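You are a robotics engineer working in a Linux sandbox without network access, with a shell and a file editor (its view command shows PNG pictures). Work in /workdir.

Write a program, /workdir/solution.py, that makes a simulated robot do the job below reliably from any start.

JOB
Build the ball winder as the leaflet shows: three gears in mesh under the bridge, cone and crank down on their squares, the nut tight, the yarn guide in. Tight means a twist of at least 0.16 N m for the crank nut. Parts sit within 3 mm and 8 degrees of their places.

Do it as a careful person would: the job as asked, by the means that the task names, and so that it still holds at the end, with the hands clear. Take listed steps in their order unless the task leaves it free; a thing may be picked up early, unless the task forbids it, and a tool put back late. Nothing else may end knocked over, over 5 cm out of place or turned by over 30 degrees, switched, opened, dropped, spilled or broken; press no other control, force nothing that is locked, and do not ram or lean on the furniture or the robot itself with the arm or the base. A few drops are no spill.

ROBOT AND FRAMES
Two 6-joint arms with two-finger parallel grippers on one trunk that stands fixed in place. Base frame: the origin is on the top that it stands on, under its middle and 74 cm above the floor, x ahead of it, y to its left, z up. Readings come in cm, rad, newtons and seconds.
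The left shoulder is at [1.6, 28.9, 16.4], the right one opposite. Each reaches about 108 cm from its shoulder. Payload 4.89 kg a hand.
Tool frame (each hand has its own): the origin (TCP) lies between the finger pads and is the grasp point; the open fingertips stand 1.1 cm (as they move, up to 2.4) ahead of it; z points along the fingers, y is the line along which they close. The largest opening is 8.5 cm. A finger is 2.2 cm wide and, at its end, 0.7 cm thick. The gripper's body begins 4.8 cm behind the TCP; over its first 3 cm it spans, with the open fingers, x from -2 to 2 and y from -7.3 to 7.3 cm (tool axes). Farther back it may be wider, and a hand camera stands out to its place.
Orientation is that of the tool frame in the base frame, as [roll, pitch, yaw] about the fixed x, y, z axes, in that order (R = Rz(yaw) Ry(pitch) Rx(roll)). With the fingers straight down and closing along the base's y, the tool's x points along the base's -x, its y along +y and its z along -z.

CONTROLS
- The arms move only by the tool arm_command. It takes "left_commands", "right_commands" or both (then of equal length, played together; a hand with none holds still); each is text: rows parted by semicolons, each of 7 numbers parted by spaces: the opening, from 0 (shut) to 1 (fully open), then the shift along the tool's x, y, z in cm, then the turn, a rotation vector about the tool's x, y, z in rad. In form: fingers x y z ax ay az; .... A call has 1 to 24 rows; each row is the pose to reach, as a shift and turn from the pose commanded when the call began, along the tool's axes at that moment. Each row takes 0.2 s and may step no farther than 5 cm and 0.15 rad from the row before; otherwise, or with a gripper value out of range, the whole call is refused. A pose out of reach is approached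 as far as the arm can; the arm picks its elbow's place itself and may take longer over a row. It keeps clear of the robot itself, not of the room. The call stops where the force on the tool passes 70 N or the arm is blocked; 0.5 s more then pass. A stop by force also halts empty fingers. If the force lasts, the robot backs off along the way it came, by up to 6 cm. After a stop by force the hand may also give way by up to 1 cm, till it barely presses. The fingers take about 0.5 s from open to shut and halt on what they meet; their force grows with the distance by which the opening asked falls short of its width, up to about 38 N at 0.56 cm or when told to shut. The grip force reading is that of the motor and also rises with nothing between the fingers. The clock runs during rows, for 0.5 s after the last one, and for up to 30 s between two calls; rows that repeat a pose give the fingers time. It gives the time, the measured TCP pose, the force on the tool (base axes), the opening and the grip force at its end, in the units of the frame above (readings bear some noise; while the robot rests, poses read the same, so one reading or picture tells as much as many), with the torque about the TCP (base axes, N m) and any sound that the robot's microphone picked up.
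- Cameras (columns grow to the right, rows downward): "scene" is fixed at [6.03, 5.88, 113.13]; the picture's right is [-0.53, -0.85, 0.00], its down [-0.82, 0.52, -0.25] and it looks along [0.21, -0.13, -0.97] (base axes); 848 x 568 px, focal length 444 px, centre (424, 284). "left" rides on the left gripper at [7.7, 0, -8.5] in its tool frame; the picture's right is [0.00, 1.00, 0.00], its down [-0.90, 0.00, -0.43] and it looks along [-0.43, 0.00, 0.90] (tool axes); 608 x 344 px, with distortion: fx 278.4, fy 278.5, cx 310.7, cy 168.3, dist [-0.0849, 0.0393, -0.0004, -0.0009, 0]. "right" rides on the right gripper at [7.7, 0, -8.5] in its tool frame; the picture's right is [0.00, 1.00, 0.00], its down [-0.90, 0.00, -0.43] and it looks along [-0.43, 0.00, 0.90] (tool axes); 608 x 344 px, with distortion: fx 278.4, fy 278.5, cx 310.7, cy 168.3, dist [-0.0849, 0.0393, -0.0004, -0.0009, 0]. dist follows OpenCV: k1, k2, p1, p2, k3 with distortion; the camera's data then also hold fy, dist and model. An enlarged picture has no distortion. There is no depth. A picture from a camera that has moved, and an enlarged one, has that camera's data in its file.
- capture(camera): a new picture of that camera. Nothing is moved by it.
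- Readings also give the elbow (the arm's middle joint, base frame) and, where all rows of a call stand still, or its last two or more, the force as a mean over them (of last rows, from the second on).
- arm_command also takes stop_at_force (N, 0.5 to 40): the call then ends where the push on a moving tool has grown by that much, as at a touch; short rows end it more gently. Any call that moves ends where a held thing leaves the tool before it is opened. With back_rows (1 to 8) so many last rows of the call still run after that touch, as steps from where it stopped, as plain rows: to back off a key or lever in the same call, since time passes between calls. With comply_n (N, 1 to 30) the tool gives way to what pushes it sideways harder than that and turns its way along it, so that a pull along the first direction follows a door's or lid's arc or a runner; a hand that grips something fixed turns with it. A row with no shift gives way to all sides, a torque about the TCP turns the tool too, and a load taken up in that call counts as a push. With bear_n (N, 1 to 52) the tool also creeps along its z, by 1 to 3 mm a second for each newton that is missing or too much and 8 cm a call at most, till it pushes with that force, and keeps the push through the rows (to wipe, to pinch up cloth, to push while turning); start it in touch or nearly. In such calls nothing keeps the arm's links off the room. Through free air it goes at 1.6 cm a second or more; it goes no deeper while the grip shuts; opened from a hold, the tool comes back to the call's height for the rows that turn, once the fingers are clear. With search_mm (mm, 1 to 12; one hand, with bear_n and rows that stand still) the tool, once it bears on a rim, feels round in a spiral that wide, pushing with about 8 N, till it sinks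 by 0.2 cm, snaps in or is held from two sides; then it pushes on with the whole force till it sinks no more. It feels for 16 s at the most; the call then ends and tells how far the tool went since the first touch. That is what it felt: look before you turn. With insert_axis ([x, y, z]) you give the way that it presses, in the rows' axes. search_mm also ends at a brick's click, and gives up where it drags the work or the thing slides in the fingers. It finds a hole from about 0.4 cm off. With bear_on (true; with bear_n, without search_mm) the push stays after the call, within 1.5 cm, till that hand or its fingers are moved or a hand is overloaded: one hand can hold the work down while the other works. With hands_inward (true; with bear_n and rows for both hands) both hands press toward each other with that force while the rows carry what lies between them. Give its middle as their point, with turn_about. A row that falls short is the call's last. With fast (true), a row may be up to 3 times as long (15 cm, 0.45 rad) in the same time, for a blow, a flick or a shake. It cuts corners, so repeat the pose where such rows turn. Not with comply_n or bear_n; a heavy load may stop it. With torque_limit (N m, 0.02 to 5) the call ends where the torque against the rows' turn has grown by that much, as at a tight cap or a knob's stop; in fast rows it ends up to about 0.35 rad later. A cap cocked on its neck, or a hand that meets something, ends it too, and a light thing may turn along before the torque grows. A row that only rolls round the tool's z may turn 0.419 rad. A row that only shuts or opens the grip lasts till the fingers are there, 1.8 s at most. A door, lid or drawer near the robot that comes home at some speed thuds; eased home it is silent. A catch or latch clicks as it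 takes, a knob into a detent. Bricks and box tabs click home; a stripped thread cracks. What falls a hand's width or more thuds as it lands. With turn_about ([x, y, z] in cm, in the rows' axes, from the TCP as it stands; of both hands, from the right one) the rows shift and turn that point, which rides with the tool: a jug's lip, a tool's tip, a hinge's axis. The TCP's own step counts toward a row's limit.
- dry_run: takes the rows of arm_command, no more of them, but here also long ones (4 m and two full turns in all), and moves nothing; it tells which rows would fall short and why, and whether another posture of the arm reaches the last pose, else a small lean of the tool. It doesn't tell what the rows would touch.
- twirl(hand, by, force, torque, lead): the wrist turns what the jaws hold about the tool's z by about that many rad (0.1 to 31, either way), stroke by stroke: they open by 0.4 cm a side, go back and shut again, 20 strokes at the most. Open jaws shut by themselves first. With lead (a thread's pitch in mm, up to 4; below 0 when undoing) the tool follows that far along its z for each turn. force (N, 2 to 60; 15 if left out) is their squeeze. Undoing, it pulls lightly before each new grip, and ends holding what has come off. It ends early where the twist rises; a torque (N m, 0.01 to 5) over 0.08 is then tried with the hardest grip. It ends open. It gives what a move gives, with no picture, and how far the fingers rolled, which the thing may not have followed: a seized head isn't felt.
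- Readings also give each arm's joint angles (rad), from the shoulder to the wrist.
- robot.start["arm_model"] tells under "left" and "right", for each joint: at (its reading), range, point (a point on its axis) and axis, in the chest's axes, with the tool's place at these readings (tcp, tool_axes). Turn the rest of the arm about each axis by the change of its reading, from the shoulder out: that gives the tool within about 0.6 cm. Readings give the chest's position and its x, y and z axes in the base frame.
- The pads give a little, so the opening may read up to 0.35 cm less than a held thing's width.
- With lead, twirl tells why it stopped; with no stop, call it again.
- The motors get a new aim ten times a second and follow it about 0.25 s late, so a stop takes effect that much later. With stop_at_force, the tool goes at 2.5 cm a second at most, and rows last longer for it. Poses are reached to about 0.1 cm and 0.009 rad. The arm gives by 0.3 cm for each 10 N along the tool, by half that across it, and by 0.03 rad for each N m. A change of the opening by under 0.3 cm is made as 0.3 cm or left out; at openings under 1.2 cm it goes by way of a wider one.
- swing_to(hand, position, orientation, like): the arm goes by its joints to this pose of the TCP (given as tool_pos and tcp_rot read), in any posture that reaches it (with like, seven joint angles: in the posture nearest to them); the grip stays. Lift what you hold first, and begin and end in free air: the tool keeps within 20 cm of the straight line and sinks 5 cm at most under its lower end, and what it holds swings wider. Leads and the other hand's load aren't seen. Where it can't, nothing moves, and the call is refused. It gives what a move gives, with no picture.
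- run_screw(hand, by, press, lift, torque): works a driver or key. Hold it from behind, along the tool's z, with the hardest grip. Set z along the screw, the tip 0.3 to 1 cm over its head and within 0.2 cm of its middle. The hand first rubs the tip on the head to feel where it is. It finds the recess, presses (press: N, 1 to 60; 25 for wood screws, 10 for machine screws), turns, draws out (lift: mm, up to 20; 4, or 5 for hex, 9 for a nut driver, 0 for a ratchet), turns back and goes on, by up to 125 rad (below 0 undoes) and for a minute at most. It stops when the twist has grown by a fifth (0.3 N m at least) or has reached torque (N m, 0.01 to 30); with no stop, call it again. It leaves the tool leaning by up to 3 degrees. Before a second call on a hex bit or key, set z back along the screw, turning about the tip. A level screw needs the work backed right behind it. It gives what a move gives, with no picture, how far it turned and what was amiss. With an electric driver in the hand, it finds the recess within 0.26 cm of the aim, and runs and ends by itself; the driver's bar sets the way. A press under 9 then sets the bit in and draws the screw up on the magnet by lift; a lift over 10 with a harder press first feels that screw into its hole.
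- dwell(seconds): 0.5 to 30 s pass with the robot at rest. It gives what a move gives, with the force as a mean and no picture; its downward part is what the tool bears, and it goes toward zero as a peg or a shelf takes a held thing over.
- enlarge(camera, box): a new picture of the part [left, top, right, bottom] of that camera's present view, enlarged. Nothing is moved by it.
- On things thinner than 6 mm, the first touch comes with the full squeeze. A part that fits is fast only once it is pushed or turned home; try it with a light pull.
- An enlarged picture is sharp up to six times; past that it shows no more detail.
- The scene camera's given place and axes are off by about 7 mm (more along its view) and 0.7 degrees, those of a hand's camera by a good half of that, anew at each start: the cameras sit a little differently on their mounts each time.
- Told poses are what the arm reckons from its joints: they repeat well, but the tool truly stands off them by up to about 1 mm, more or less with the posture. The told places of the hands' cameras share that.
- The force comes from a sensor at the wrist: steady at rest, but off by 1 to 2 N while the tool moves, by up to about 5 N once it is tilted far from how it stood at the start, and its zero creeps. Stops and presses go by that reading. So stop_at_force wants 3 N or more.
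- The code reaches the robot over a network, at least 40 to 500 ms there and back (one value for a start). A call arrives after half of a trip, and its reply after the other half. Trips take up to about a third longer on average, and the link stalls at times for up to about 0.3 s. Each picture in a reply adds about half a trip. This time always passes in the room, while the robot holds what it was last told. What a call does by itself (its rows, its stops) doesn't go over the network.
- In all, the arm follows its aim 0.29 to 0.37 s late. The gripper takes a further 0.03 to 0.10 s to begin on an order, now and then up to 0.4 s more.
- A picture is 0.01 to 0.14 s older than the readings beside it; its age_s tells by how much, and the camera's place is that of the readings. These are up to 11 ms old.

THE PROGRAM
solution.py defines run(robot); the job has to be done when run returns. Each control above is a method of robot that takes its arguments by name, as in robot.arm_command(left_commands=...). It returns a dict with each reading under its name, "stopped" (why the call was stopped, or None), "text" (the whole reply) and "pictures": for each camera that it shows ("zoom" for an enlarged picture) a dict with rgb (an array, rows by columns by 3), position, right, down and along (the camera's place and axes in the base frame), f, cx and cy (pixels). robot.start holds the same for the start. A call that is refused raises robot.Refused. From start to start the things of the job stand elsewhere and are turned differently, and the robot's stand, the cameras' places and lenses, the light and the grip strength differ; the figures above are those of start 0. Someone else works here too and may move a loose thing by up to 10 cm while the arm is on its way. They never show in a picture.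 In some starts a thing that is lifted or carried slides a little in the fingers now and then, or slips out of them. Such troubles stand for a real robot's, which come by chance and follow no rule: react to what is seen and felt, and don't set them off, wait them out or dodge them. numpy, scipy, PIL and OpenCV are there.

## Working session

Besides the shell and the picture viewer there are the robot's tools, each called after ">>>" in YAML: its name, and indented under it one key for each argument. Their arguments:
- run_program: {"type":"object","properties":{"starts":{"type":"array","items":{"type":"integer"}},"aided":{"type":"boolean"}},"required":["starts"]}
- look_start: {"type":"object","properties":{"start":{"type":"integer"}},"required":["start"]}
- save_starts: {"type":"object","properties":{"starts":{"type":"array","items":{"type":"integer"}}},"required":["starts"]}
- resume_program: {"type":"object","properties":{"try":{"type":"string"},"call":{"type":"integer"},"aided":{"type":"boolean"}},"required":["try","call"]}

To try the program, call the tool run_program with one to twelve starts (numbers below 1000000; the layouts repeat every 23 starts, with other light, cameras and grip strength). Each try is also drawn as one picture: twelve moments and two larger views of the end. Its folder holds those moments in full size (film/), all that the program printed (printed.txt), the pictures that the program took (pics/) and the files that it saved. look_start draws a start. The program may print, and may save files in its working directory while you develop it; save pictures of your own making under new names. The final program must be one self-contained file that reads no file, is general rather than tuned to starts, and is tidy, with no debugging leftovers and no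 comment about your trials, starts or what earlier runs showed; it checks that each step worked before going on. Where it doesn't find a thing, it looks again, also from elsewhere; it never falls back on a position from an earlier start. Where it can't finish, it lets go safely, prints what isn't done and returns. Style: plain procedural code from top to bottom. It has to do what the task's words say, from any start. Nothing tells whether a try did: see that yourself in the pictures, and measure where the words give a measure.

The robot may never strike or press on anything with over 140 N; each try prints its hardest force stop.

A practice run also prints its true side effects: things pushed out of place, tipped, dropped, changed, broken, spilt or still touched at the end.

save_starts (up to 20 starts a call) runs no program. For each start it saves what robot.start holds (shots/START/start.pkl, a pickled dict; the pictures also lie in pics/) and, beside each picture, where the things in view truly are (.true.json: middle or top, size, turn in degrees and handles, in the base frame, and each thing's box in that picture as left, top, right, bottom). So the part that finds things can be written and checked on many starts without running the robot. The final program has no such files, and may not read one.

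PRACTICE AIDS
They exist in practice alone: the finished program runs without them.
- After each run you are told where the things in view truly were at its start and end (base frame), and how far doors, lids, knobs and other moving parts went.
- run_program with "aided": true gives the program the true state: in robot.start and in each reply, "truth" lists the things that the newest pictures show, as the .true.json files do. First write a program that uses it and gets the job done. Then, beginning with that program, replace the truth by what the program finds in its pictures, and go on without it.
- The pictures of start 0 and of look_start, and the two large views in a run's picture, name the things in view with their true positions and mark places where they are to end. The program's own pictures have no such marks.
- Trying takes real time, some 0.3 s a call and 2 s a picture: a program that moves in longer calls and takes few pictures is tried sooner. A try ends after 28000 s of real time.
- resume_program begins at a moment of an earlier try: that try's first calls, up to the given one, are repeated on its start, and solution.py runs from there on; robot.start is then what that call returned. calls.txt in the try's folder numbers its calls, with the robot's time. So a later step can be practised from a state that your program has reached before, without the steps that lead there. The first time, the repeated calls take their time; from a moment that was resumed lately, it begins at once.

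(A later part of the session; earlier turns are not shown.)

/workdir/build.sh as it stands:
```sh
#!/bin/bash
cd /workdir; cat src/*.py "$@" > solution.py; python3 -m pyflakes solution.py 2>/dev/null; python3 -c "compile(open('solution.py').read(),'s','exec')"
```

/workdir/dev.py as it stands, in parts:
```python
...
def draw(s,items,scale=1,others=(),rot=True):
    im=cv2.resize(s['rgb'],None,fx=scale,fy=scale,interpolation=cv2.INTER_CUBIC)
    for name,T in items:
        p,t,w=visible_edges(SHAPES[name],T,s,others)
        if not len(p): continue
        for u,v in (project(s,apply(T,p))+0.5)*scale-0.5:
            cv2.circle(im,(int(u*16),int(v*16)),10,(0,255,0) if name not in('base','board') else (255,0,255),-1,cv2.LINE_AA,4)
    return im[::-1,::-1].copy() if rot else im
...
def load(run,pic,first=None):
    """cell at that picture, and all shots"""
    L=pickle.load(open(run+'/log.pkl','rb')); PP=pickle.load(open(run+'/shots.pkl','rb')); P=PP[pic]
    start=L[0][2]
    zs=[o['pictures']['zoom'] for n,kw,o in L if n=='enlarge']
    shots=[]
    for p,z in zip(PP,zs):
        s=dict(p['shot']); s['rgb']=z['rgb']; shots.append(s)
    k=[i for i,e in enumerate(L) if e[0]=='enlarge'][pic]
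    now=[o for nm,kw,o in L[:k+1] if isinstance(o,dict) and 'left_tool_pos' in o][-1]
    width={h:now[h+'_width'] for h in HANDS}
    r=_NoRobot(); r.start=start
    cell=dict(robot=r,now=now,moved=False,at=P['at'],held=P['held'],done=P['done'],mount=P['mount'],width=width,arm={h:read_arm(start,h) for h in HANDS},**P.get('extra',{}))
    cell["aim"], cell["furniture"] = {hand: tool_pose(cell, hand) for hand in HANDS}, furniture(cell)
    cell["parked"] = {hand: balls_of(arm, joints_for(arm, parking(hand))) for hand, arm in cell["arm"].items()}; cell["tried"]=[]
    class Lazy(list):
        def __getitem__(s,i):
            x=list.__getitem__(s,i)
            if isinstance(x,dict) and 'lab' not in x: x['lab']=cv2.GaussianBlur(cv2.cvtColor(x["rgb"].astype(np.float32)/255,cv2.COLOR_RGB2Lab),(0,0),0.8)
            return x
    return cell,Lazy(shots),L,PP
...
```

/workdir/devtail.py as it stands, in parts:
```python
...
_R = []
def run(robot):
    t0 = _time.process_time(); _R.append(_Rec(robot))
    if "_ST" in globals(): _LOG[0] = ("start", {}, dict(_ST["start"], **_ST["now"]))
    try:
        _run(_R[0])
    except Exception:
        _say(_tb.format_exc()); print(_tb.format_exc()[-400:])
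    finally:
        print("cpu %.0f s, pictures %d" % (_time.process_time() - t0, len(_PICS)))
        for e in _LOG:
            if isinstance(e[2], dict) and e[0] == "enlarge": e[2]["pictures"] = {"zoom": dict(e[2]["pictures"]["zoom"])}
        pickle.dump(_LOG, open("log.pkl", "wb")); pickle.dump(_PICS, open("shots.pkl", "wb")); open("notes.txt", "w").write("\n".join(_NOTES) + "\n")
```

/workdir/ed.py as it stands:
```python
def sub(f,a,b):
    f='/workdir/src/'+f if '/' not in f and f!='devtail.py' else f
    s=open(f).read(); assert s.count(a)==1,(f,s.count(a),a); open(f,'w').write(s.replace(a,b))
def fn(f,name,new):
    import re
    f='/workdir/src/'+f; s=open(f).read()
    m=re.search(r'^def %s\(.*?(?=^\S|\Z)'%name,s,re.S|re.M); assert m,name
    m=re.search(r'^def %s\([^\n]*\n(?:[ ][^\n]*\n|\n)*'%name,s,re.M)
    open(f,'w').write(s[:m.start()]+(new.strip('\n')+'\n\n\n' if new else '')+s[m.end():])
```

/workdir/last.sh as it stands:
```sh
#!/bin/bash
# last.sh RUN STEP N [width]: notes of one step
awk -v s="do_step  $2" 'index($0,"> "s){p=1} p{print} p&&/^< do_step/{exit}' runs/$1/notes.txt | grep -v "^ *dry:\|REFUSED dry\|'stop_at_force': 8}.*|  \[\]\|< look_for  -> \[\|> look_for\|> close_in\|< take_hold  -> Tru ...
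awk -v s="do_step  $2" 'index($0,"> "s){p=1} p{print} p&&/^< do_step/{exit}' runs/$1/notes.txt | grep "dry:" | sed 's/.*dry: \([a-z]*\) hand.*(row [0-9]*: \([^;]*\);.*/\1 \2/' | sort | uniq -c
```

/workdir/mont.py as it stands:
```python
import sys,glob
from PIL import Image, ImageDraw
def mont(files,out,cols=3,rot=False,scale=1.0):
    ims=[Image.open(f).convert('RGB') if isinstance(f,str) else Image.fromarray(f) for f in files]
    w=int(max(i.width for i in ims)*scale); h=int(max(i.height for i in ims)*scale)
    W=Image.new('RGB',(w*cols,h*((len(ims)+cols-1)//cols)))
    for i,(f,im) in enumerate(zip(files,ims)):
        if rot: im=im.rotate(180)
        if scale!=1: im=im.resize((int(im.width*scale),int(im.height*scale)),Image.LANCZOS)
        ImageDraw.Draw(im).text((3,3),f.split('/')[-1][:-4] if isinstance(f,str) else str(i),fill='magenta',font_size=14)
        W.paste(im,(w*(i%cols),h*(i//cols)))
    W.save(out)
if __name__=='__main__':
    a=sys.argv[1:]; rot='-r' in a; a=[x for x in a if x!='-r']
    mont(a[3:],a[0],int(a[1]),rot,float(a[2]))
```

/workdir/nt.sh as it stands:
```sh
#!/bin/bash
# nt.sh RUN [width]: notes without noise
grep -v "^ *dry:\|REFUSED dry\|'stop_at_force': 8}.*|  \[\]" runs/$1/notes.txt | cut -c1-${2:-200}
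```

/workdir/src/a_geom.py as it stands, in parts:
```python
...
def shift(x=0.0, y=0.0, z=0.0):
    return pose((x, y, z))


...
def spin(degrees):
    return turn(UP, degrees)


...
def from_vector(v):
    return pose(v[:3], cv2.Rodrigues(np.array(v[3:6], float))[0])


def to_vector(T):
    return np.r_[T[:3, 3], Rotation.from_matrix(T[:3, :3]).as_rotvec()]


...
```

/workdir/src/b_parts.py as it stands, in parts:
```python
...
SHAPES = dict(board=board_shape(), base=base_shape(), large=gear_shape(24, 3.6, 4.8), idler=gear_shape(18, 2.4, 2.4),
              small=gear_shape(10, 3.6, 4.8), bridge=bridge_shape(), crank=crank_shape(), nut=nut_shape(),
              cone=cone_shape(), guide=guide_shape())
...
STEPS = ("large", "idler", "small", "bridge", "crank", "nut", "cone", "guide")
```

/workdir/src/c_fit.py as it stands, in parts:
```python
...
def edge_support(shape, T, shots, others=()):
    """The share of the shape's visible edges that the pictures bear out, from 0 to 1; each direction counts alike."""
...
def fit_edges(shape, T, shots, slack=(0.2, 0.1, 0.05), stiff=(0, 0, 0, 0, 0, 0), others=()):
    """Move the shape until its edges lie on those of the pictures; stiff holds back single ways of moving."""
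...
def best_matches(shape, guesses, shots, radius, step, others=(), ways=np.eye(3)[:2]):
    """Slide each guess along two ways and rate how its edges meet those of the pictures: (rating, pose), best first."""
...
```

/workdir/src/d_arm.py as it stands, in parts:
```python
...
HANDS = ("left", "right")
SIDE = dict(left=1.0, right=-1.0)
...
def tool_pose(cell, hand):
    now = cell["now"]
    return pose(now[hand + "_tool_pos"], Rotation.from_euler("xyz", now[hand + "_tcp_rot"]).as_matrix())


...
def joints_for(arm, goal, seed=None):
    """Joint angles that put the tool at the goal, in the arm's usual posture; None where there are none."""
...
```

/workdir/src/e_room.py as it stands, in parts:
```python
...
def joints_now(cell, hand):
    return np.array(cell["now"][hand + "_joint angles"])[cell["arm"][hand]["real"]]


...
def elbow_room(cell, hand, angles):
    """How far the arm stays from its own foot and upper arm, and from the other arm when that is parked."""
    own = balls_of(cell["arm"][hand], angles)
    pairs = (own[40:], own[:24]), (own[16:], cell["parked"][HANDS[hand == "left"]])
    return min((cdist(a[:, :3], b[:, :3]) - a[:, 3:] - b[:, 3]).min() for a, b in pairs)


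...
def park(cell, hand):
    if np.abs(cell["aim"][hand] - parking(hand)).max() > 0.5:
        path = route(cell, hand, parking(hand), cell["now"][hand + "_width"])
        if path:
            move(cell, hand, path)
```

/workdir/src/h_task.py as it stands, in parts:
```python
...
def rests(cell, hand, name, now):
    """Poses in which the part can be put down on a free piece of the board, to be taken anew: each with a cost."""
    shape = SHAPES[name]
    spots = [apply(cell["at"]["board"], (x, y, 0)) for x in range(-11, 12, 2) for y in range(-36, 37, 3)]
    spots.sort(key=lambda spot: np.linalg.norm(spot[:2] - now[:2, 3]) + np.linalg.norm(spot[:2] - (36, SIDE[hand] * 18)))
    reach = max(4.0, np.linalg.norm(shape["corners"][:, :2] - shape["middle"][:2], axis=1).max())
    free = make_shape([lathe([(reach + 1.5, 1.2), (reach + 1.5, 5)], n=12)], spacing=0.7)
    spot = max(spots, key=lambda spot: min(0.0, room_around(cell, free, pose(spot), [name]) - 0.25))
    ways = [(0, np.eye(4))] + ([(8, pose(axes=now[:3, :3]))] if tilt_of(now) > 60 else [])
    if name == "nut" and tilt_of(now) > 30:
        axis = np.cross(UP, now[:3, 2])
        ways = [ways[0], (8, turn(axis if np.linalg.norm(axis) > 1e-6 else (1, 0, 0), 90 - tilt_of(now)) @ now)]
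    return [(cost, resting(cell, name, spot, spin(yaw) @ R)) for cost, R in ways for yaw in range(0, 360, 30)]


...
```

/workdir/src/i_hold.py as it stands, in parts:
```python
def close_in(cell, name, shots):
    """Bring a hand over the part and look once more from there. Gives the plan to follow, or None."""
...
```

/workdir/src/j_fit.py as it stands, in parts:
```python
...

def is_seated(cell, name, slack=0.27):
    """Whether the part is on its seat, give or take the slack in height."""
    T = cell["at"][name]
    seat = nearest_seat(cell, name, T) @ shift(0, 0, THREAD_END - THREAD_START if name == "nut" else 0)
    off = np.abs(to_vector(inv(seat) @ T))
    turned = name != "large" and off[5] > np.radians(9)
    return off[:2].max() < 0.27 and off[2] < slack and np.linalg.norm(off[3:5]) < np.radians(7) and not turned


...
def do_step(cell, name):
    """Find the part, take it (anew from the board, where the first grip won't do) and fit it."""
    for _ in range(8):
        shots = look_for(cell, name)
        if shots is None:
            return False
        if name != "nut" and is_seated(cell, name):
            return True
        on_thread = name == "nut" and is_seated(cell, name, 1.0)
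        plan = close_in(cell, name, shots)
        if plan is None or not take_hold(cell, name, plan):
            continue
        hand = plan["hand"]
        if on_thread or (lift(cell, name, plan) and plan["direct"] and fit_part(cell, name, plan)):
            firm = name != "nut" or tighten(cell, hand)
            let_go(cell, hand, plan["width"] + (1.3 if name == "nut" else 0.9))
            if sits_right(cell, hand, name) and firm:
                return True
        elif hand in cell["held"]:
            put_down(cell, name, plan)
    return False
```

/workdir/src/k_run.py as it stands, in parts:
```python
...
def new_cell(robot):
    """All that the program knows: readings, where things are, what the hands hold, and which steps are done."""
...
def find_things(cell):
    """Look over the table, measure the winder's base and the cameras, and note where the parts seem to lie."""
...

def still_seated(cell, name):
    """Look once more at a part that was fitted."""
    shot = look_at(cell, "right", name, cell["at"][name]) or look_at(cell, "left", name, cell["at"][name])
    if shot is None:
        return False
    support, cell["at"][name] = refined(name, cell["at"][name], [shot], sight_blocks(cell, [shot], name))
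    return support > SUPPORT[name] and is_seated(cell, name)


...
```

View /workdir/runs/023_start16/film.png

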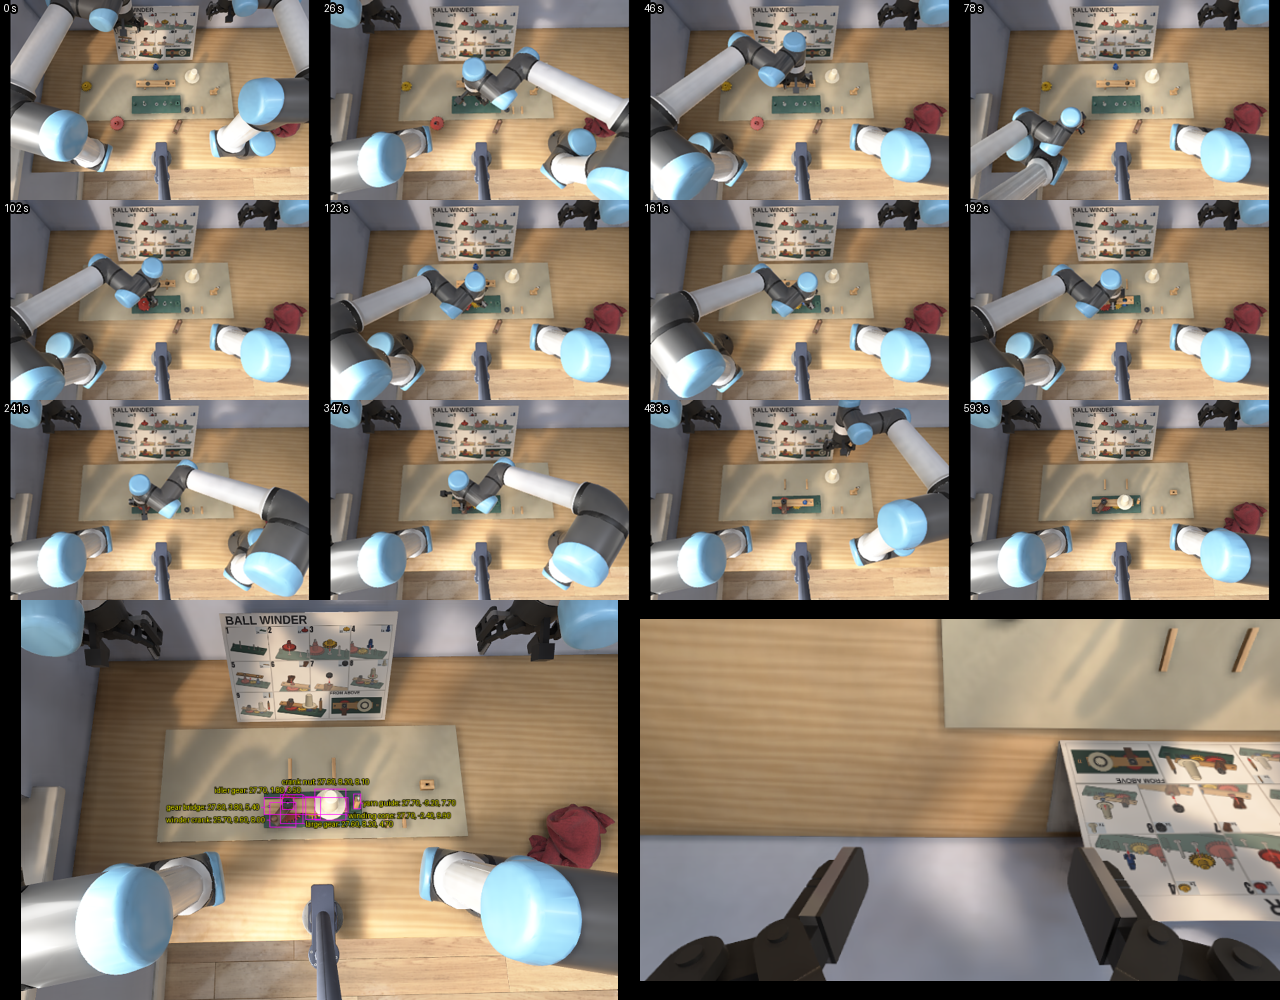

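```bash
cd /workdir && cat > t17.py <<'E'
from dev import *
import re
run=sys.argv[1]; a,b=int(sys.argv[2]),int(sys.argv[3])
cell,shots,L,PP=load('runs/'+run,12); now=L[0][2]; k=0
for i,(n,kw,o) in enumerate(L):
    if isinstance(o,dict) and 'left_tool_pos' in o and n!='dry_run': now=o
    if a<=i<=b and n in('dry_run','arm_command'):
        key=list(kw)[0]; hand=key.split('_')[0]
        if n=='arm_command': print(i,'move',hand,o[hand+'_tool_pos'],o['stopped'],o[hand+'_joint angles']); continue
        T0=tool_pose(dict(now=now),hand); R=np.array([[float(x) for x in r.split()] for r in kw[key].split(';')])
        out=[]
        for r in R[:7]:
            T=T0@from_vector(r[1:]); q=joints_for(cell['arm'][hand],T)
            out.append('%s %.1f'%(T[:3,3].round(0),elbow_room(cell,hand,q)) if q is not None else 'x')
        print(i,'dry',re.sub(r'(\d+, )+','',o['text'])[:230] if k<2 else o['text'][:45],'\n     ',*out); k+=1
E
python3 t17.py 023_start20 289 296; ./last.sh 023_start16 nut 40 210| grep -i "twirl\|twist\|refined"; grep -h -B1 "< sits_right" runs/023_*/notes.txt | grep is_seated | awk '{gsub(/[\[\]]/,""); print $3,$7,$8,$9,$10,$11}' | sort | awk '{a[$1]=a[$1]" "$4} END{for(k in a)print k,a[k]}'
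```

```text
289 move right [17.1, -33.29, 3.81] None [0.354, -0.18, 0.0, 2.628, 1.868, 1.955, -0.501]
290 move right [17.1, -33.31, 6.3] None [0.354, -0.265, 0.0, 2.592, 1.744, 1.957, -0.501]
293 dry every row is in reach 
      [ 17. -33.  10.] 4.8 [ 18. -32.  10.] 6.2 [ 19. -31.  10.] 7.6 [ 20. -30.  10.] 8.8 [ 20. -30.   6.] 9.3 [ 20. -30.   4.] 9.3
294 move right [19.98, -30.18, 5.64] None [0.548, -0.129, 0.0, 2.536, 1.862, 2.023, -0.63]
295 move right [20.0, -30.15, 3.81] stopped in row 10 (right hand): the force on the tool changed by as much as was asked; the commanded pose now lies on the row's line, as far along as the tool got [0.548, -0.068, 0.0, 2.559, 1.946, 2.023, -0.63]
296 move right [20.01, -30.15, 3.81] None [0.548, -0.068, 0.0, 2.559, 1.946, 2.023, -0.63]
 refined nut [pic41 pic42] 0.56 (24.36 -14.14 1.02 h8.8 t1.3) by [-0.03 0.02 0.02] [ 0.6 1.32 -0.06]
 refined nut [pic44] 0.53 (27.80 8.12 9.60 h-0.2 t1.0) by [ 0.07 0.03 -0.03] [-0.61 -0.67 -0.19]
 #205 t=347 twirl {hand: right, by: 15.707963267948966, lead: 1.25, torque: 0.21} [27.65, 8.14, 10.39] F [0.0, 0.7, 0.4] M [-0.1, 0.02, 0.02] w 4.16 | [fingers rolled: 15.359, strokes: 6]
 refined nut [pic45] 0.65 (27.69 8.13 7.69 h-136.6 t0.3) by [0.07 0.06 0.11] [ 0.34 -1.01 2.15]
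 #208 t=411 twirl {hand: right, by: 15.707963267948966, lead: 1.25, torque: 0.21} [27.61, 8.1, 10.01] F [0.9, 0.6, 0.5] M [-0.11, 0.13, 0.02] w 4.16 | [fingers rolled: 15.708, strokes: 6]
 refined nut [pic46] 0.61 (27.64 8.12 7.39 h-135.2 t0.3) by [0.06 0.11 0.19] [ 1.13 -0.84 2.68]
 > twist_on_nut right #210 t=412
 < twist_on_nut -> 0.04 
 #219 t=458 twirl {hand: right, by: 12.566370614359172, lead: 1.25, torque: 0.21} [27.59, 8.17, 9.95] F [0.6, 1.0, 1.3] M [-0.16, 0.09, 0.01] w 4.16 | the twist at the wrist rose to the torque asked for [finger
 refined nut [pic47] 0.59 (27.62 8.12 7.31 h4.2 t0.4) by [-0.04 -0.07 0.17] [0.81 1.1 0.9 ]
 > twist_on_nut right #221 t=459
 < twist_on_nut -> 0.31 
 refined nut [pic49] 0.46 (27.62 8.08 7.34 h0.2 t0.2) by [-0. -0.04 0.03] [ 0.08 -0.46 -4.03]
idler  0.02 0.08 -0.01 -0.03 0.02 -0.
small  0.09 0.06 0.01 0.09 0.09 0.09
guide  0.13 0.04 -0.04 0.08 0.07
nut  -0.73 -0.68 -0.75 -0.73 -0.72
large  0.09 -0.04 0. 0.02 0.03 0.06
crank  0.12 0.13 0.14 0.19 0.06 0.14
cone  0.12 0.06 0.06 0.12 0.04
bridge  0.06 0.01 0.15 0.17 0.2 0.1
```

```bash
cd /workdir && python3 t17.py 023_start20 303 308 | cut -c1-260; python3 - <<'E'
from ed import *
sub('h_task.py','spots.sort(key=lambda spot: np.linalg.norm(spot[:2] - now[:2, 3]) + np.linalg.norm(spot[:2] - (36, SIDE[hand] * 18)))','spots.sort(key=lambda spot: np.linalg.norm(spot[:2] - (38, SIDE[hand] * 19)))')
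fn('k_run.py','still_seated','')
fn('k_run.py','build','')
fn('k_run.py','run','''
def run(robot):
    cell = new_cell(robot)
    for name in STEPS if find_things(cell) else ():
        if not do_step(cell, name):
            break
        cell["done"].append(name)
    for hand in HANDS:
        park(cell, hand)
    missing = [name for name in STEPS if name not in cell["done"]]
    print("Not done: " + ", ".join(missing) if missing else "The winder is built.")
''')
sub('j_fit.py','slack=0.27','slack=0.35')
sub('j_fit.py','''        if name != "nut" and is_seated(cell, name):
            return True
        on_thread = name == "nut" and is_seated(cell, name, 1.0)
        plan = close_in(cell, name, shots)
''','''        plan = close_in(cell, name, shots)
        if name != "nut" and is_seated(cell, name):
            return True
        on_thread = name == "nut" and is_seated(cell, name, 1.0)
''')
E
./build.sh devtail.py
```

```text
303 move right [21.48, -28.81, 10.27] None [0.279, -0.464, 0.0, 2.529, 1.784, 1.778, -0.606]
306 move right [21.23, -29.27, 8.83] None [0.262, -0.456, 0.0, 2.569, 1.834, 1.782, -0.62]
307 move right [20.2, -30.57, 4.15] None [0.22, -0.391, 0.0, 2.691, 2.032, 1.792, -0.661]
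308 move right [20.19, -30.55, 4.14] None [0.218, -0.394, 0.0, 2.693, 2.032, 1.791, -0.674]
```

>>> run_program:
  starts: [23,25,26,27,29,30,33,37,44,43]
  aided: true

```text
start 23: the program ran to its end; ended at 659 s after 342 calls; force stops 0; side effects: none; picture: runs/024_start23/film.png
truly, at the start (base frame, cm): large gear middle [16.7, 22.2, 2.9], turned -145.0 degrees; idler gear middle [36.9, 32.2, 2.1], turned 68.0 degrees; small gear middle [38.9, 14.9, 3.3], turned -53.0 degrees; gear bridge middle [39.2, -2.9, 2.2], turned -90.0 degrees; winding cone middle [45.6, -21.3, 4.9], turned -108.0 degrees; winder crank middle [18.0, -32.6, 2.8], turned -50.0 degrees; yarn guide middle [33.7, -34.0, 6.5], turned -90.0 degrees; crank nut middle [11.9, -3.3, 1.0], turned -32.0 degrees; ball winder leaflet middle [63.5, -3.0, 13.3], turned -90.0 degrees; winder project board middle [35.7, -3.0, 1.4], turned -90.0 degrees
truly, at the end (base frame, cm): large gear middle [27.6, 3.2, 4.7], turned -89.0 degrees; idler gear middle [27.6, -3.2, 3.5], turned 20.0 degrees; gear bridge middle [27.6, -1.1, 5.4], turned -90.0 degrees; winding cone middle [27.7, -7.4, 9.9], turned -90.0 degrees; winder crank middle [25.2, 3.1, 8.0], turned -180.0 degrees; yarn guide middle [27.7, -14.2, 7.7], turned 0.0 degrees; crank nut middle [27.5, 3.2, 8.1], turned -146.0 degrees
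The winder is built.
cpu 68 s, pictures 71

start 25: the program ran to its end; ended at 579 s after 291 calls; force stops 0; side effects: none; picture: runs/024_start25/film.png
truly, at the start (base frame, cm): large gear middle [12.1, 27.9, 2.9], turned -152.0 degrees; idler gear middle [31.2, 30.1, 2.1], turned -28.0 degrees; small gear middle [42.9, 3.3, 3.3], turned 26.0 degrees; gear bridge middle [34.2, 2.1, 2.2], turned -90.0 degrees; winding cone middle [31.5, -20.0, 4.9], turned -54.0 degrees; winder crank middle [12.5, -23.6, 2.8], turned -135.0 degrees; yarn guide middle [28.7, -29.0, 6.5], turned -90.0 degrees; crank nut middle [13.0, -17.0, 1.0], turned -61.0 degrees; ball winder leaflet middle [58.2, 1.3, 13.3], turned -89.0 degrees
truly, at the end (base frame, cm): large gear middle [22.6, 8.2, 4.7], turned -90.0 degrees; idler gear middle [22.6, 1.9, 3.5], turned -79.0 degrees; small gear middle [22.7, -2.4, 4.7], turned 15.0 degrees; gear bridge middle [22.7, 3.9, 5.4], turned -90.0 degrees; winding cone middle [22.7, -2.5, 9.9], turned -73.0 degrees; winder crank middle [20.2, 8.2, 8.0], turned -180.0 degrees; yarn guide middle [22.7, -9.2, 7.7], turned -179.0 degrees; crank nut middle [22.6, 8.2, 8.1], turned 11.0 degrees
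The winder is built.
cpu 44 s, pictures 61

start 26: the program ran to its end; ended at 189 s after 132 calls; force stops 0; side effects: none; picture: runs/024_start26/film.png
truly, at the start (base frame, cm): large gear middle [17.7, 26.8, 3.3], turned -124.0 degrees; idler gear middle [31.8, 31.6, 2.1], turned 6.0 degrees; small gear middle [42.6, 0.6, 3.3], turned 25.0 degrees; gear bridge middle [34.2, 2.0, 2.2], turned -90.0 degrees; winding cone middle [32.7, -19.3, 4.9], turned 70.0 degrees; winder crank middle [13.0, 11.4, 2.6], turned -89.0 degrees; yarn guide middle [28.7, -29.0, 6.5], turned -90.0 degrees; crank nut middle [21.3, -35.0, 1.9], turned 88.0 degrees; ball winder leaflet middle [58.2, 3.9, 13.3], turned -91.0 degrees; winder project board middle [30.7, 2.0, 1.4], turned -90.0 degrees; winder base middle [22.7, 2.0, 4.7], turned -90.0 degrees
truly, at the end (base frame, cm): large gear middle [17.7, 26.8, 3.3], turned -124.0 degrees; small gear middle [42.6, 0.6, 3.3], turned 25.0 degrees; gear bridge middle [34.2, 2.0, 2.2], turned -90.0 degrees; winding cone middle [32.7, -19.3, 4.9], turned 70.0 degrees; winder crank middle [13.0, 11.4, 2.6], turned -89.0 degrees; yarn guide middle [28.7, -29.0, 6.5], turned -90.0 degrees; crank nut middle [21.3, -35.0, 1.9], turned 88.0 degrees
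Not done: large, idler, small, bridge, crank, nut, cone, guide
cpu 23 s, pictures 28

start 27: the program ran to its end; ended at 379 s after 227 calls; force stops 0; side effects: none; picture: runs/024_start27/film.png
truly, at the start (base frame, cm): large gear middle [20.9, 28.1, 3.3], turned -79.0 degrees; idler gear middle [32.8, 31.6, 2.1], turned -150.0 degrees; small gear middle [37.2, 21.2, 3.3], turned -61.0 degrees; gear bridge middle [34.2, 2.0, 2.2], turned -90.0 degrees; winding cone middle [36.8, -17.3, 4.9], turned -114.0 degrees; winder crank middle [11.3, -26.8, 2.7], turned 34.0 degrees; yarn guide middle [28.7, -29.0, 6.5], turned -90.0 degrees; crank nut middle [20.5, -35.9, 1.9], turned -138.0 degrees; ball winder leaflet middle [58.5, 2.0, 13.3], turned -90.0 degrees
truly, at the end (base frame, cm): large gear middle [22.7, 8.2, 4.7], turned -89.0 degrees; idler gear middle [22.7, 1.9, 3.5], turned 156.0 degrees; small gear middle [22.7, -2.4, 4.7], turned -120.0 degrees; gear bridge middle [34.2, 2.0, 2.2], turned -90.0 degrees; winding cone middle [36.8, -17.3, 4.9], turned -114.0 degrees; winder crank middle [11.3, -26.8, 2.7], turned 34.0 degrees; yarn guide middle [28.7, -29.0, 6.5], turned -90.0 degrees; crank nut middle [20.5, -35.9, 1.9], turned -138.0 degrees
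Not done: bridge, crank, nut, cone, guide
cpu 125 s, pictures 49

start 29: the program ran to its end; ended at 425 s after 450 calls; force stops 0; side effects: none; picture: runs/024_start29/film.png
truly, at the start (base frame, cm): large gear middle [17.5, 24.8, 3.3], turned -15.0 degrees; idler gear middle [31.8, 26.4, 2.1], turned 46.0 degrees; small gear middle [40.1, 19.5, 3.3], turned -78.0 degrees; gear bridge middle [34.2, 2.0, 2.2], turned -90.0 degrees; winding cone middle [34.2, -19.9, 4.9], turned 60.0 degrees; winder crank middle [11.7, -17.2, 2.7], turned 145.0 degrees; yarn guide middle [28.7, -29.0, 6.5], turned -90.0 degrees; ball winder leaflet middle [58.5, 2.0, 13.3], turned -90.0 degrees; winder project board middle [30.7, 2.0, 1.4], turned -90.0 degrees
truly, at the end (base frame, cm): large gear middle [22.7, 8.2, 4.7], turned 0.0 degrees; idler gear middle [22.7, 1.8, 3.5], turned 0.0 degrees; small gear middle [22.7, -2.5, 4.7], turned -127.0 degrees; gear bridge middle [22.7, 3.8, 5.4], turned -90.0 degrees; winding cone middle [34.2, -19.9, 4.9], turned 60.0 degrees; winder crank middle [20.3, 8.2, 8.0], turned 180.0 degrees; yarn guide middle [28.7, -29.0, 6.5], turned -90.0 degrees; crank nut middle [18.6, -40.2, 1.3], turned -50.0 degrees
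Not done: nut, cone, guide
cpu 138 s, pictures 48

start 30: the program ran to its end; ended at 818 s after 685 calls; force stops 0; side effects: none; picture: runs/024_start30/film.png
truly, at the start (base frame, cm): large gear middle [21.9, 17.6, 3.3], turned -96.0 degrees; idler gear middle [34.7, 34.3, 2.1], turned -95.0 degrees; small gear middle [44.5, 15.9, 3.3], turned 3.0 degrees; gear bridge middle [39.2, -2.9, 2.2], turned -90.0 degrees; winding cone middle [37.0, -25.0, 4.9], turned -13.0 degrees; winder crank middle [27.3, -39.5, 3.1], turned 12.0 degrees; yarn guide middle [33.7, -34.0, 6.5], turned -90.0 degrees; crank nut middle [17.9, -36.9, 1.0], turned 144.0 degrees; ball winder leaflet middle [63.2, -7.6, 13.3], turned -90.0 degrees; winder project board middle [35.7, -3.0, 1.4], turned -90.0 degrees; winder base middle [27.7, -3.0, 4.7], turned -90.0 degrees
truly, at the end (base frame, cm): large gear middle [27.5, 3.2, 4.7], turned 147.0 degrees; idler gear middle [27.6, -3.1, 3.5], turned 29.0 degrees; small gear middle [27.6, -7.4, 4.7], turned -3.0 degrees; gear bridge middle [27.5, -1.1, 5.4], turned -89.0 degrees; winding cone middle [27.6, -7.4, 9.9], turned -5.0 degrees; winder crank middle [28.8, 5.2, 8.1], turned 58.0 degrees; yarn guide middle [27.7, -14.2, 7.7], turned 1.0 degrees; crank nut middle [27.5, 3.2, 8.1], turned -56.0 degrees
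The winder is built.
cpu 119 s, pictures 88

start 33: the program ran to its end; ended at 620 s after 386 calls; force stops 0; side effects: none; picture: runs/024_start33/film.png
truly, at the start (base frame, cm): large gear middle [13.0, 8.4, 2.4], turned 25.0 degrees; idler gear middle [37.4, 31.7, 2.1], turned 123.0 degrees; small gear middle [44.8, -0.8, 3.3], turned -156.0 degrees; gear bridge middle [39.2, -2.9, 2.2], turned -90.0 degrees; winding cone middle [33.7, -24.0, 4.9], turned -90.0 degrees; winder crank middle [22.9, -31.5, 3.1], turned -149.0 degrees; yarn guide middle [33.7, -34.0, 6.5], turned -90.0 degrees; crank nut middle [16.9, -18.9, 1.4], turned -95.0 degrees; ball winder leaflet middle [63.3, 1.9, 13.3], turned -91.0 degrees; winder project board middle [35.7, -3.0, 1.4], turned -90.0 degrees; winder base middle [27.7, -3.0, 4.7], turned -90.0 degrees
truly, at the end (base frame, cm): large gear middle [27.7, 3.2, 4.7], turned 91.0 degrees; idler gear middle [27.7, -3.2, 3.5], turned 79.0 degrees; small gear middle [27.7, -7.4, 4.7], turned -125.0 degrees; gear bridge middle [27.7, -1.1, 5.4], turned -90.0 degrees; winding cone middle [33.7, -24.0, 4.9], turned -90.0 degrees; winder crank middle [25.3, 3.2, 8.0], turned -179.0 degrees; yarn guide middle [33.7, -34.0, 6.5], turned -90.0 degrees; crank nut middle [42.8, -18.0, 2.3], turned -64.0 degrees
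Not done: nut, cone, guide
cpu 115 s, pictures 73

start 37: the program ran to its end; ended at 439 s after 379 calls; force stops 0; side effects: none; picture: runs/024_start37/film.png
truly, at the start (base frame, cm): large gear middle [17.9, 26.5, 3.3], turned -1.0 degrees; idler gear middle [30.8, 30.5, 2.1], turned 158.0 degrees; small gear middle [42.4, 6.1, 3.3], turned 171.0 degrees; gear bridge middle [34.2, 2.1, 2.2], turned -90.0 degrees; winding cone middle [34.6, -19.6, 4.9], turned -134.0 degrees; winder crank middle [11.4, -13.7, 2.7], turned 22.0 degrees; yarn guide middle [28.7, -29.0, 6.5], turned -90.0 degrees; crank nut middle [18.7, -42.2, 1.4], turned -2.0 degrees; ball winder leaflet middle [58.1, -0.5, 13.3], turned -90.0 degrees; winder project board middle [30.7, 2.0, 1.4], turned -90.0 degrees
truly, at the end (base frame, cm): winding cone middle [34.6, -19.6, 4.9], turned -134.0 degrees; winder crank middle [20.3, 8.2, 8.0], turned 180.0 degrees; yarn guide middle [28.7, -29.0, 6.5], turned -90.0 degrees; crank nut middle [18.7, -42.2, 1.4], turned -2.0 degrees
Not done: nut, cone, guide
cpu 101 s, pictures 48

start 44: the program ran to its end; ended at 740 s after 342 calls; force stops 0; side effects: none; picture: runs/024_start44/film.png
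truly, at the start (base frame, cm): large gear middle [11.9, -4.3, 2.9], turned 83.0 degrees; idler gear middle [29.9, 38.8, 2.1], turned 39.0 degrees; small gear middle [33.4, 21.7, 3.3], turned -6.0 degrees; gear bridge middle [34.2, 2.0, 2.2], turned -90.0 degrees; yarn guide middle [28.7, -29.0, 6.5], turned -90.0 degrees; ball winder leaflet middle [58.5, 2.0, 13.3], turned -90.0 degrees; winder project board middle [30.7, 2.0, 1.4], turned -90.0 degrees
truly, at the end (base frame, cm): large gear middle [22.7, 8.2, 4.7], turned -177.0 degrees; gear bridge middle [34.2, 2.0, 2.2], turned -90.0 degrees; yarn guide middle [28.7, -29.0, 6.5], turned -90.0 degrees
Not done: bridge, crank, nut, cone, guide
cpu 269 s, pictures 72

start 43: the program ran to its end; ended at 634 s after 346 calls; force stops 0; side effects: none; picture: runs/024_start43/film.png
truly, at the start (base frame, cm): large gear middle [22.5, 39.7, 3.3], turned -90.0 degrees; idler gear middle [38.4, 31.6, 2.1], turned -65.0 degrees; small gear middle [42.1, 12.0, 3.3], turned 170.0 degrees; gear bridge middle [34.2, 2.0, 2.2], turned -90.0 degrees; winding cone middle [29.8, -16.9, 4.9], turned 99.0 degrees; winder crank middle [12.9, 0.5, 2.7], turned 103.0 degrees; yarn guide middle [28.7, -29.0, 6.5], turned -90.0 degrees; crank nut middle [16.5, -34.1, 1.9], turned 158.0 degrees; ball winder leaflet middle [58.5, 2.0, 13.3], turned -90.0 degrees; winder project board middle [30.7, 2.0, 1.4], turned -90.0 degrees
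truly, at the end (base frame, cm): large gear middle [22.6, 8.2, 4.7], turned -90.0 degrees; idler gear middle [22.6, 1.8, 3.5], turned -120.0 degrees; small gear middle [22.7, -2.4, 4.7], turned 125.0 degrees; gear bridge middle [22.6, 3.8, 5.4], turned -90.0 degrees; winding cone middle [22.7, -2.4, 9.9], turned 125.0 degrees; winder crank middle [20.2, 8.2, 8.0], turned 180.0 degrees; yarn guide middle [22.7, -9.2, 7.7], turned -179.0 degrees; crank nut middle [22.6, 8.2, 8.1], turned -124.0 degrees
The winder is built.
cpu 63 s, pictures 72
```

```bash
cd /workdir; ./nt.sh 024_start26 190 | head -24 | cut -c1-190; echo ----27; ./last.sh 024_start27 bridge 12; echo ---44;  ./last.sh 024_start44 bridge 12
```

```text
= sightings  base [pic0 pic1 pic2 pic3] -> [[0.50 (22.40 1.00 0.00 h0.0 t0.0)] [0.03 (27.93 1.99 0.00 h-176.0 t0.0)] [0.01 (50.96 -4.60 0.00 h180.0 t0.0)] [0.00 (51.40 0.16 0.00 h0.0 t0.0)]]
= find_board  [pic0 pic1 pic2 pic3] -> (30.47 2.10 -0.00 h0.1 t0.0)  
cal rms 5.17 ['0.23', '0.22', '0.38']
= calibrate  right -> False [0.0, 0.0, 0.0, 0.0, 0.0, 0.0] base (22.40 1.00 0.00 h0.0 t0.0) 
= sightings  base [pic7 pic8 pic9 pic10] -> [[0.55 (22.80 2.60 0.00 h0.0 t0.0)] [0.00 (51.40 -1.36 0.00 h-168.0 t0.0)] [0.00 (17.59 -65.86 0.00 h-108.0 t0.0)] [0.00 (50.11 3.37 0.00 h-152.0 
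= find_board  [pic7 pic8 pic9 pic10] -> (30.39 2.03 -0.00 h-0.1 t0.0)  
cal rms 3.01 ['0.22', '0.21', '0.36']
= calibrate  right -> False [0.0, 0.0, 0.0, 0.0, 0.0, 0.0] base (22.80 2.60 0.00 h0.0 t0.0) 
= sightings  base [pic14 pic15 pic16 pic17] -> [[0.46 (22.80 1.40 0.00 h0.0 t0.0)] [0.03 (23.27 10.16 0.00 h-104.0 t0.0)] [0.01 (50.76 -3.46 0.00 h0.0 t0.0)] [0.00 (31.63 -6.96 0.00 h180.0 t
= find_board  [pic14 pic15 pic16 pic17] -> (30.48 2.21 -0.00 h0.1 t0.0)  
cal rms 1.81 ['0.31', '0.42', '0.33']
= calibrate  right -> False [0.0, 0.0, 0.0, 0.0, 0.0, 0.0] base (22.80 1.40 0.00 h0.0 t0.0) 
= sightings  base [pic21 pic22 pic23 pic24] -> [[0.46 (22.80 2.20 0.00 h0.0 t0.0)] [0.07 (27.93 1.34 0.00 h180.0 t0.0)] [0.00 (50.76 0.64 0.00 h0.0 t0.0)] [0.00 (51.17 30.21 0.00 h0.0 t0.0)]
= find_board  [pic21 pic22 pic23 pic24] -> (30.48 2.06 -0.00 h0.0 t0.0)  
cal rms 1.92 ['0.26', '0.36', '0.26']
= calibrate  right -> False [0.0, 0.0, 0.0, 0.0, 0.0, 0.0] base (22.80 2.20 0.00 h0.0 t0.0) 
----27
> do_step bridge #125 t=177
 = locate bridge [pic28] (34.26 1.96 1.70 h0.0 t0.0) -> [0.00 (34.26 1.96 1.70 h0.0 t0.0)] (7s)
 = sightings bridge [pic29 pic30 pic31 pic32] -> [[0.77 (34.06 2.00 1.70 h0.0 t0.0)] [0.19 (30.57 -0.17 1.70 h0.0 t0.0)] [0.17 (30.40 5.14 1.70 h-4.0 t0.0)] [0.14 (16.29 
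 = locate bridge [pic33] (34.06 2.00 1.70 h0.0 t0.0) -> [0.00 (34.06 2.00 1.70 h0.0 t0.0)] (6s)
 = locate bridge [pic34] (30.57 -0.17 1.70 h0.0 t0.0) -> [0.00 (30.57 -0.17 1.70 h0.0 t0.0)] (8s)
 = locate bridge [pic35] (30.40 5.14 1.70 h-4.0 t0.0) -> [0.00 (30.40 5.14 1.70 h-4.0 t0.0)] (8s)
 = sightings bridge [pic36 pic37 pic38 pic39] -> [[0.67 (34.00 1.43 1.70 h0.0 t0.0)] [0.20 (48.29 2.23 1.70 h0.0 t0.0)] [0.19 (16.11 0.51 1.70 h176.0 t0.0)] [0.18 (16.63 
 = locate bridge [pic40] (34.00 1.43 1.70 h0.0 t0.0) -> [0.00 (34.00 1.43 1.70 h0.0 t0.0)] (7s)
 = locate bridge [pic41] (48.29 2.23 1.70 h0.0 t0.0) -> [0.00 (48.29 2.23 1.70 h0.0 t0.0)] (5s)
 = locate bridge [pic42] (16.11 0.51 1.70 h176.0 t0.0) -> [0.00 (16.11 0.51 1.70 h176.0 t0.0)] (8s)
 = sightings bridge [pic43 pic44 pic45 pic46] -> [[0.62 (34.06 2.06 1.70 h0.0 t0.0)] [0.17 (48.63 -20.00 0.80 h0.0 t0.0)] [0.13 (66.74 -43.77 0.80 h180.0 t0.0)] [0.13 (7.
 = locate bridge [pic47] (34.06 2.06 1.70 h0.0 t0.0) -> [0.00 (34.06 2.06 1.70 h0.0 t0.0)] (6s)
---44
> do_step bridge #162 t=285
 = locate bridge [pic35] (34.19 1.92 1.70 h-0.0 t0.0) -> [0.00 (34.19 1.92 1.70 h-0.0 t0.0)] (7s)
 = sightings bridge [pic36 pic37 pic38 pic39] -> [[0.85 (34.23 1.83 1.70 h0.0 t0.0)] [0.20 (48.29 -15.54 1.70 h0.0 t0.0)] [0.16 (52.57 -19.54 1.70 h8.0 t0.0)] [0.15 (30.4
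 = locate bridge [pic40] (34.23 1.83 1.70 h0.0 t0.0) -> [0.00 (34.23 1.83 1.70 h0.0 t0.0)] (7s)
 = locate bridge [pic41] (30.40 5.94 1.70 h180.0 t0.0) -> [0.00 (30.40 5.94 1.70 h180.0 t0.0)] (8s)
 = locate bridge [pic42] (48.29 -15.54 1.70 h0.0 t0.0) -> [0.27 (48.01 -13.78 1.85 h-179.9 t8.3)] (5s)
 = locate bridge [pic42 pic43] (48.29 -15.54 1.70 h0.0 t0.0) -> [0.42 (48.66 -15.54 1.47 h-0.1 t5.4)] (15s)
 < close_in -> None 
 = locate bridge [pic44] (48.66 -15.54 1.47 h-0.1 t5.4) -> [0.42 (48.54 -13.75 1.71 h1.4 t13.9)] (4s)
 = locate bridge [pic44 pic45] (48.66 -15.54 1.47 h-0.1 t5.4) -> [0.50 (48.66 -13.61 1.52 h-0.0 t6.2)] (14s)
 < close_in -> None 
 = locate bridge [pic46] (48.66 -13.61 1.52 h-0.0 t6.2) -> [0.43 (48.51 -11.80 1.72 h1.5 t13.2)] (4s)
```

```bash
cd /workdir && python3 - <<'E'
from dev import *
c,s,L,PP=load('runs/024_start26',6)
ims=[]
for k in (4,5,6):
    shot=s[k]; base=c['at']['base']; shape=SHAPES['base']
    r,T0=best_matches(shape, [base @ spin(yaw) for yaw in (-3, 0, 3)], [shot], 2.5, 0.2)[0]
    T = fit_edges(shape, T0, [shot], (0.5, 0.3, 0.2, 0.1, 0.1))
    print(r,T0[:3,3],to_vector(T),edge_support(shape,T,[shot]),shot['f'],shot['rgb'].shape)
    ims.append(draw(shot,[('base',T)]))
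c,s,L,PP=load('runs/024_start44',35)
ims.append(draw(s[35],[('bridge',c['at']['board']@shift(3.5,0,1.7))]))
mont(ims,'v.png',2,False,0.9)
E
```

```text
0.35138357442532175 [22.6  2.6  0. ] [22.976  2.032 -1.814 -0.041 -0.061 -0.   ] 0.44277733026583704 356.7 (346, 608, 3)
0.37513163452096604 [22.8  2.8  0. ] [22.666  2.658 -0.692 -0.028  0.007  0.003] 0.30617853086225083 548.5 (346, 608, 3)
0.39996084047780345 [22.4  1.2  0. ] [22.695  1.92  -1.574  0.034 -0.015  0.006] 0.43858295776961087 357.6 (346, 608, 3)
```

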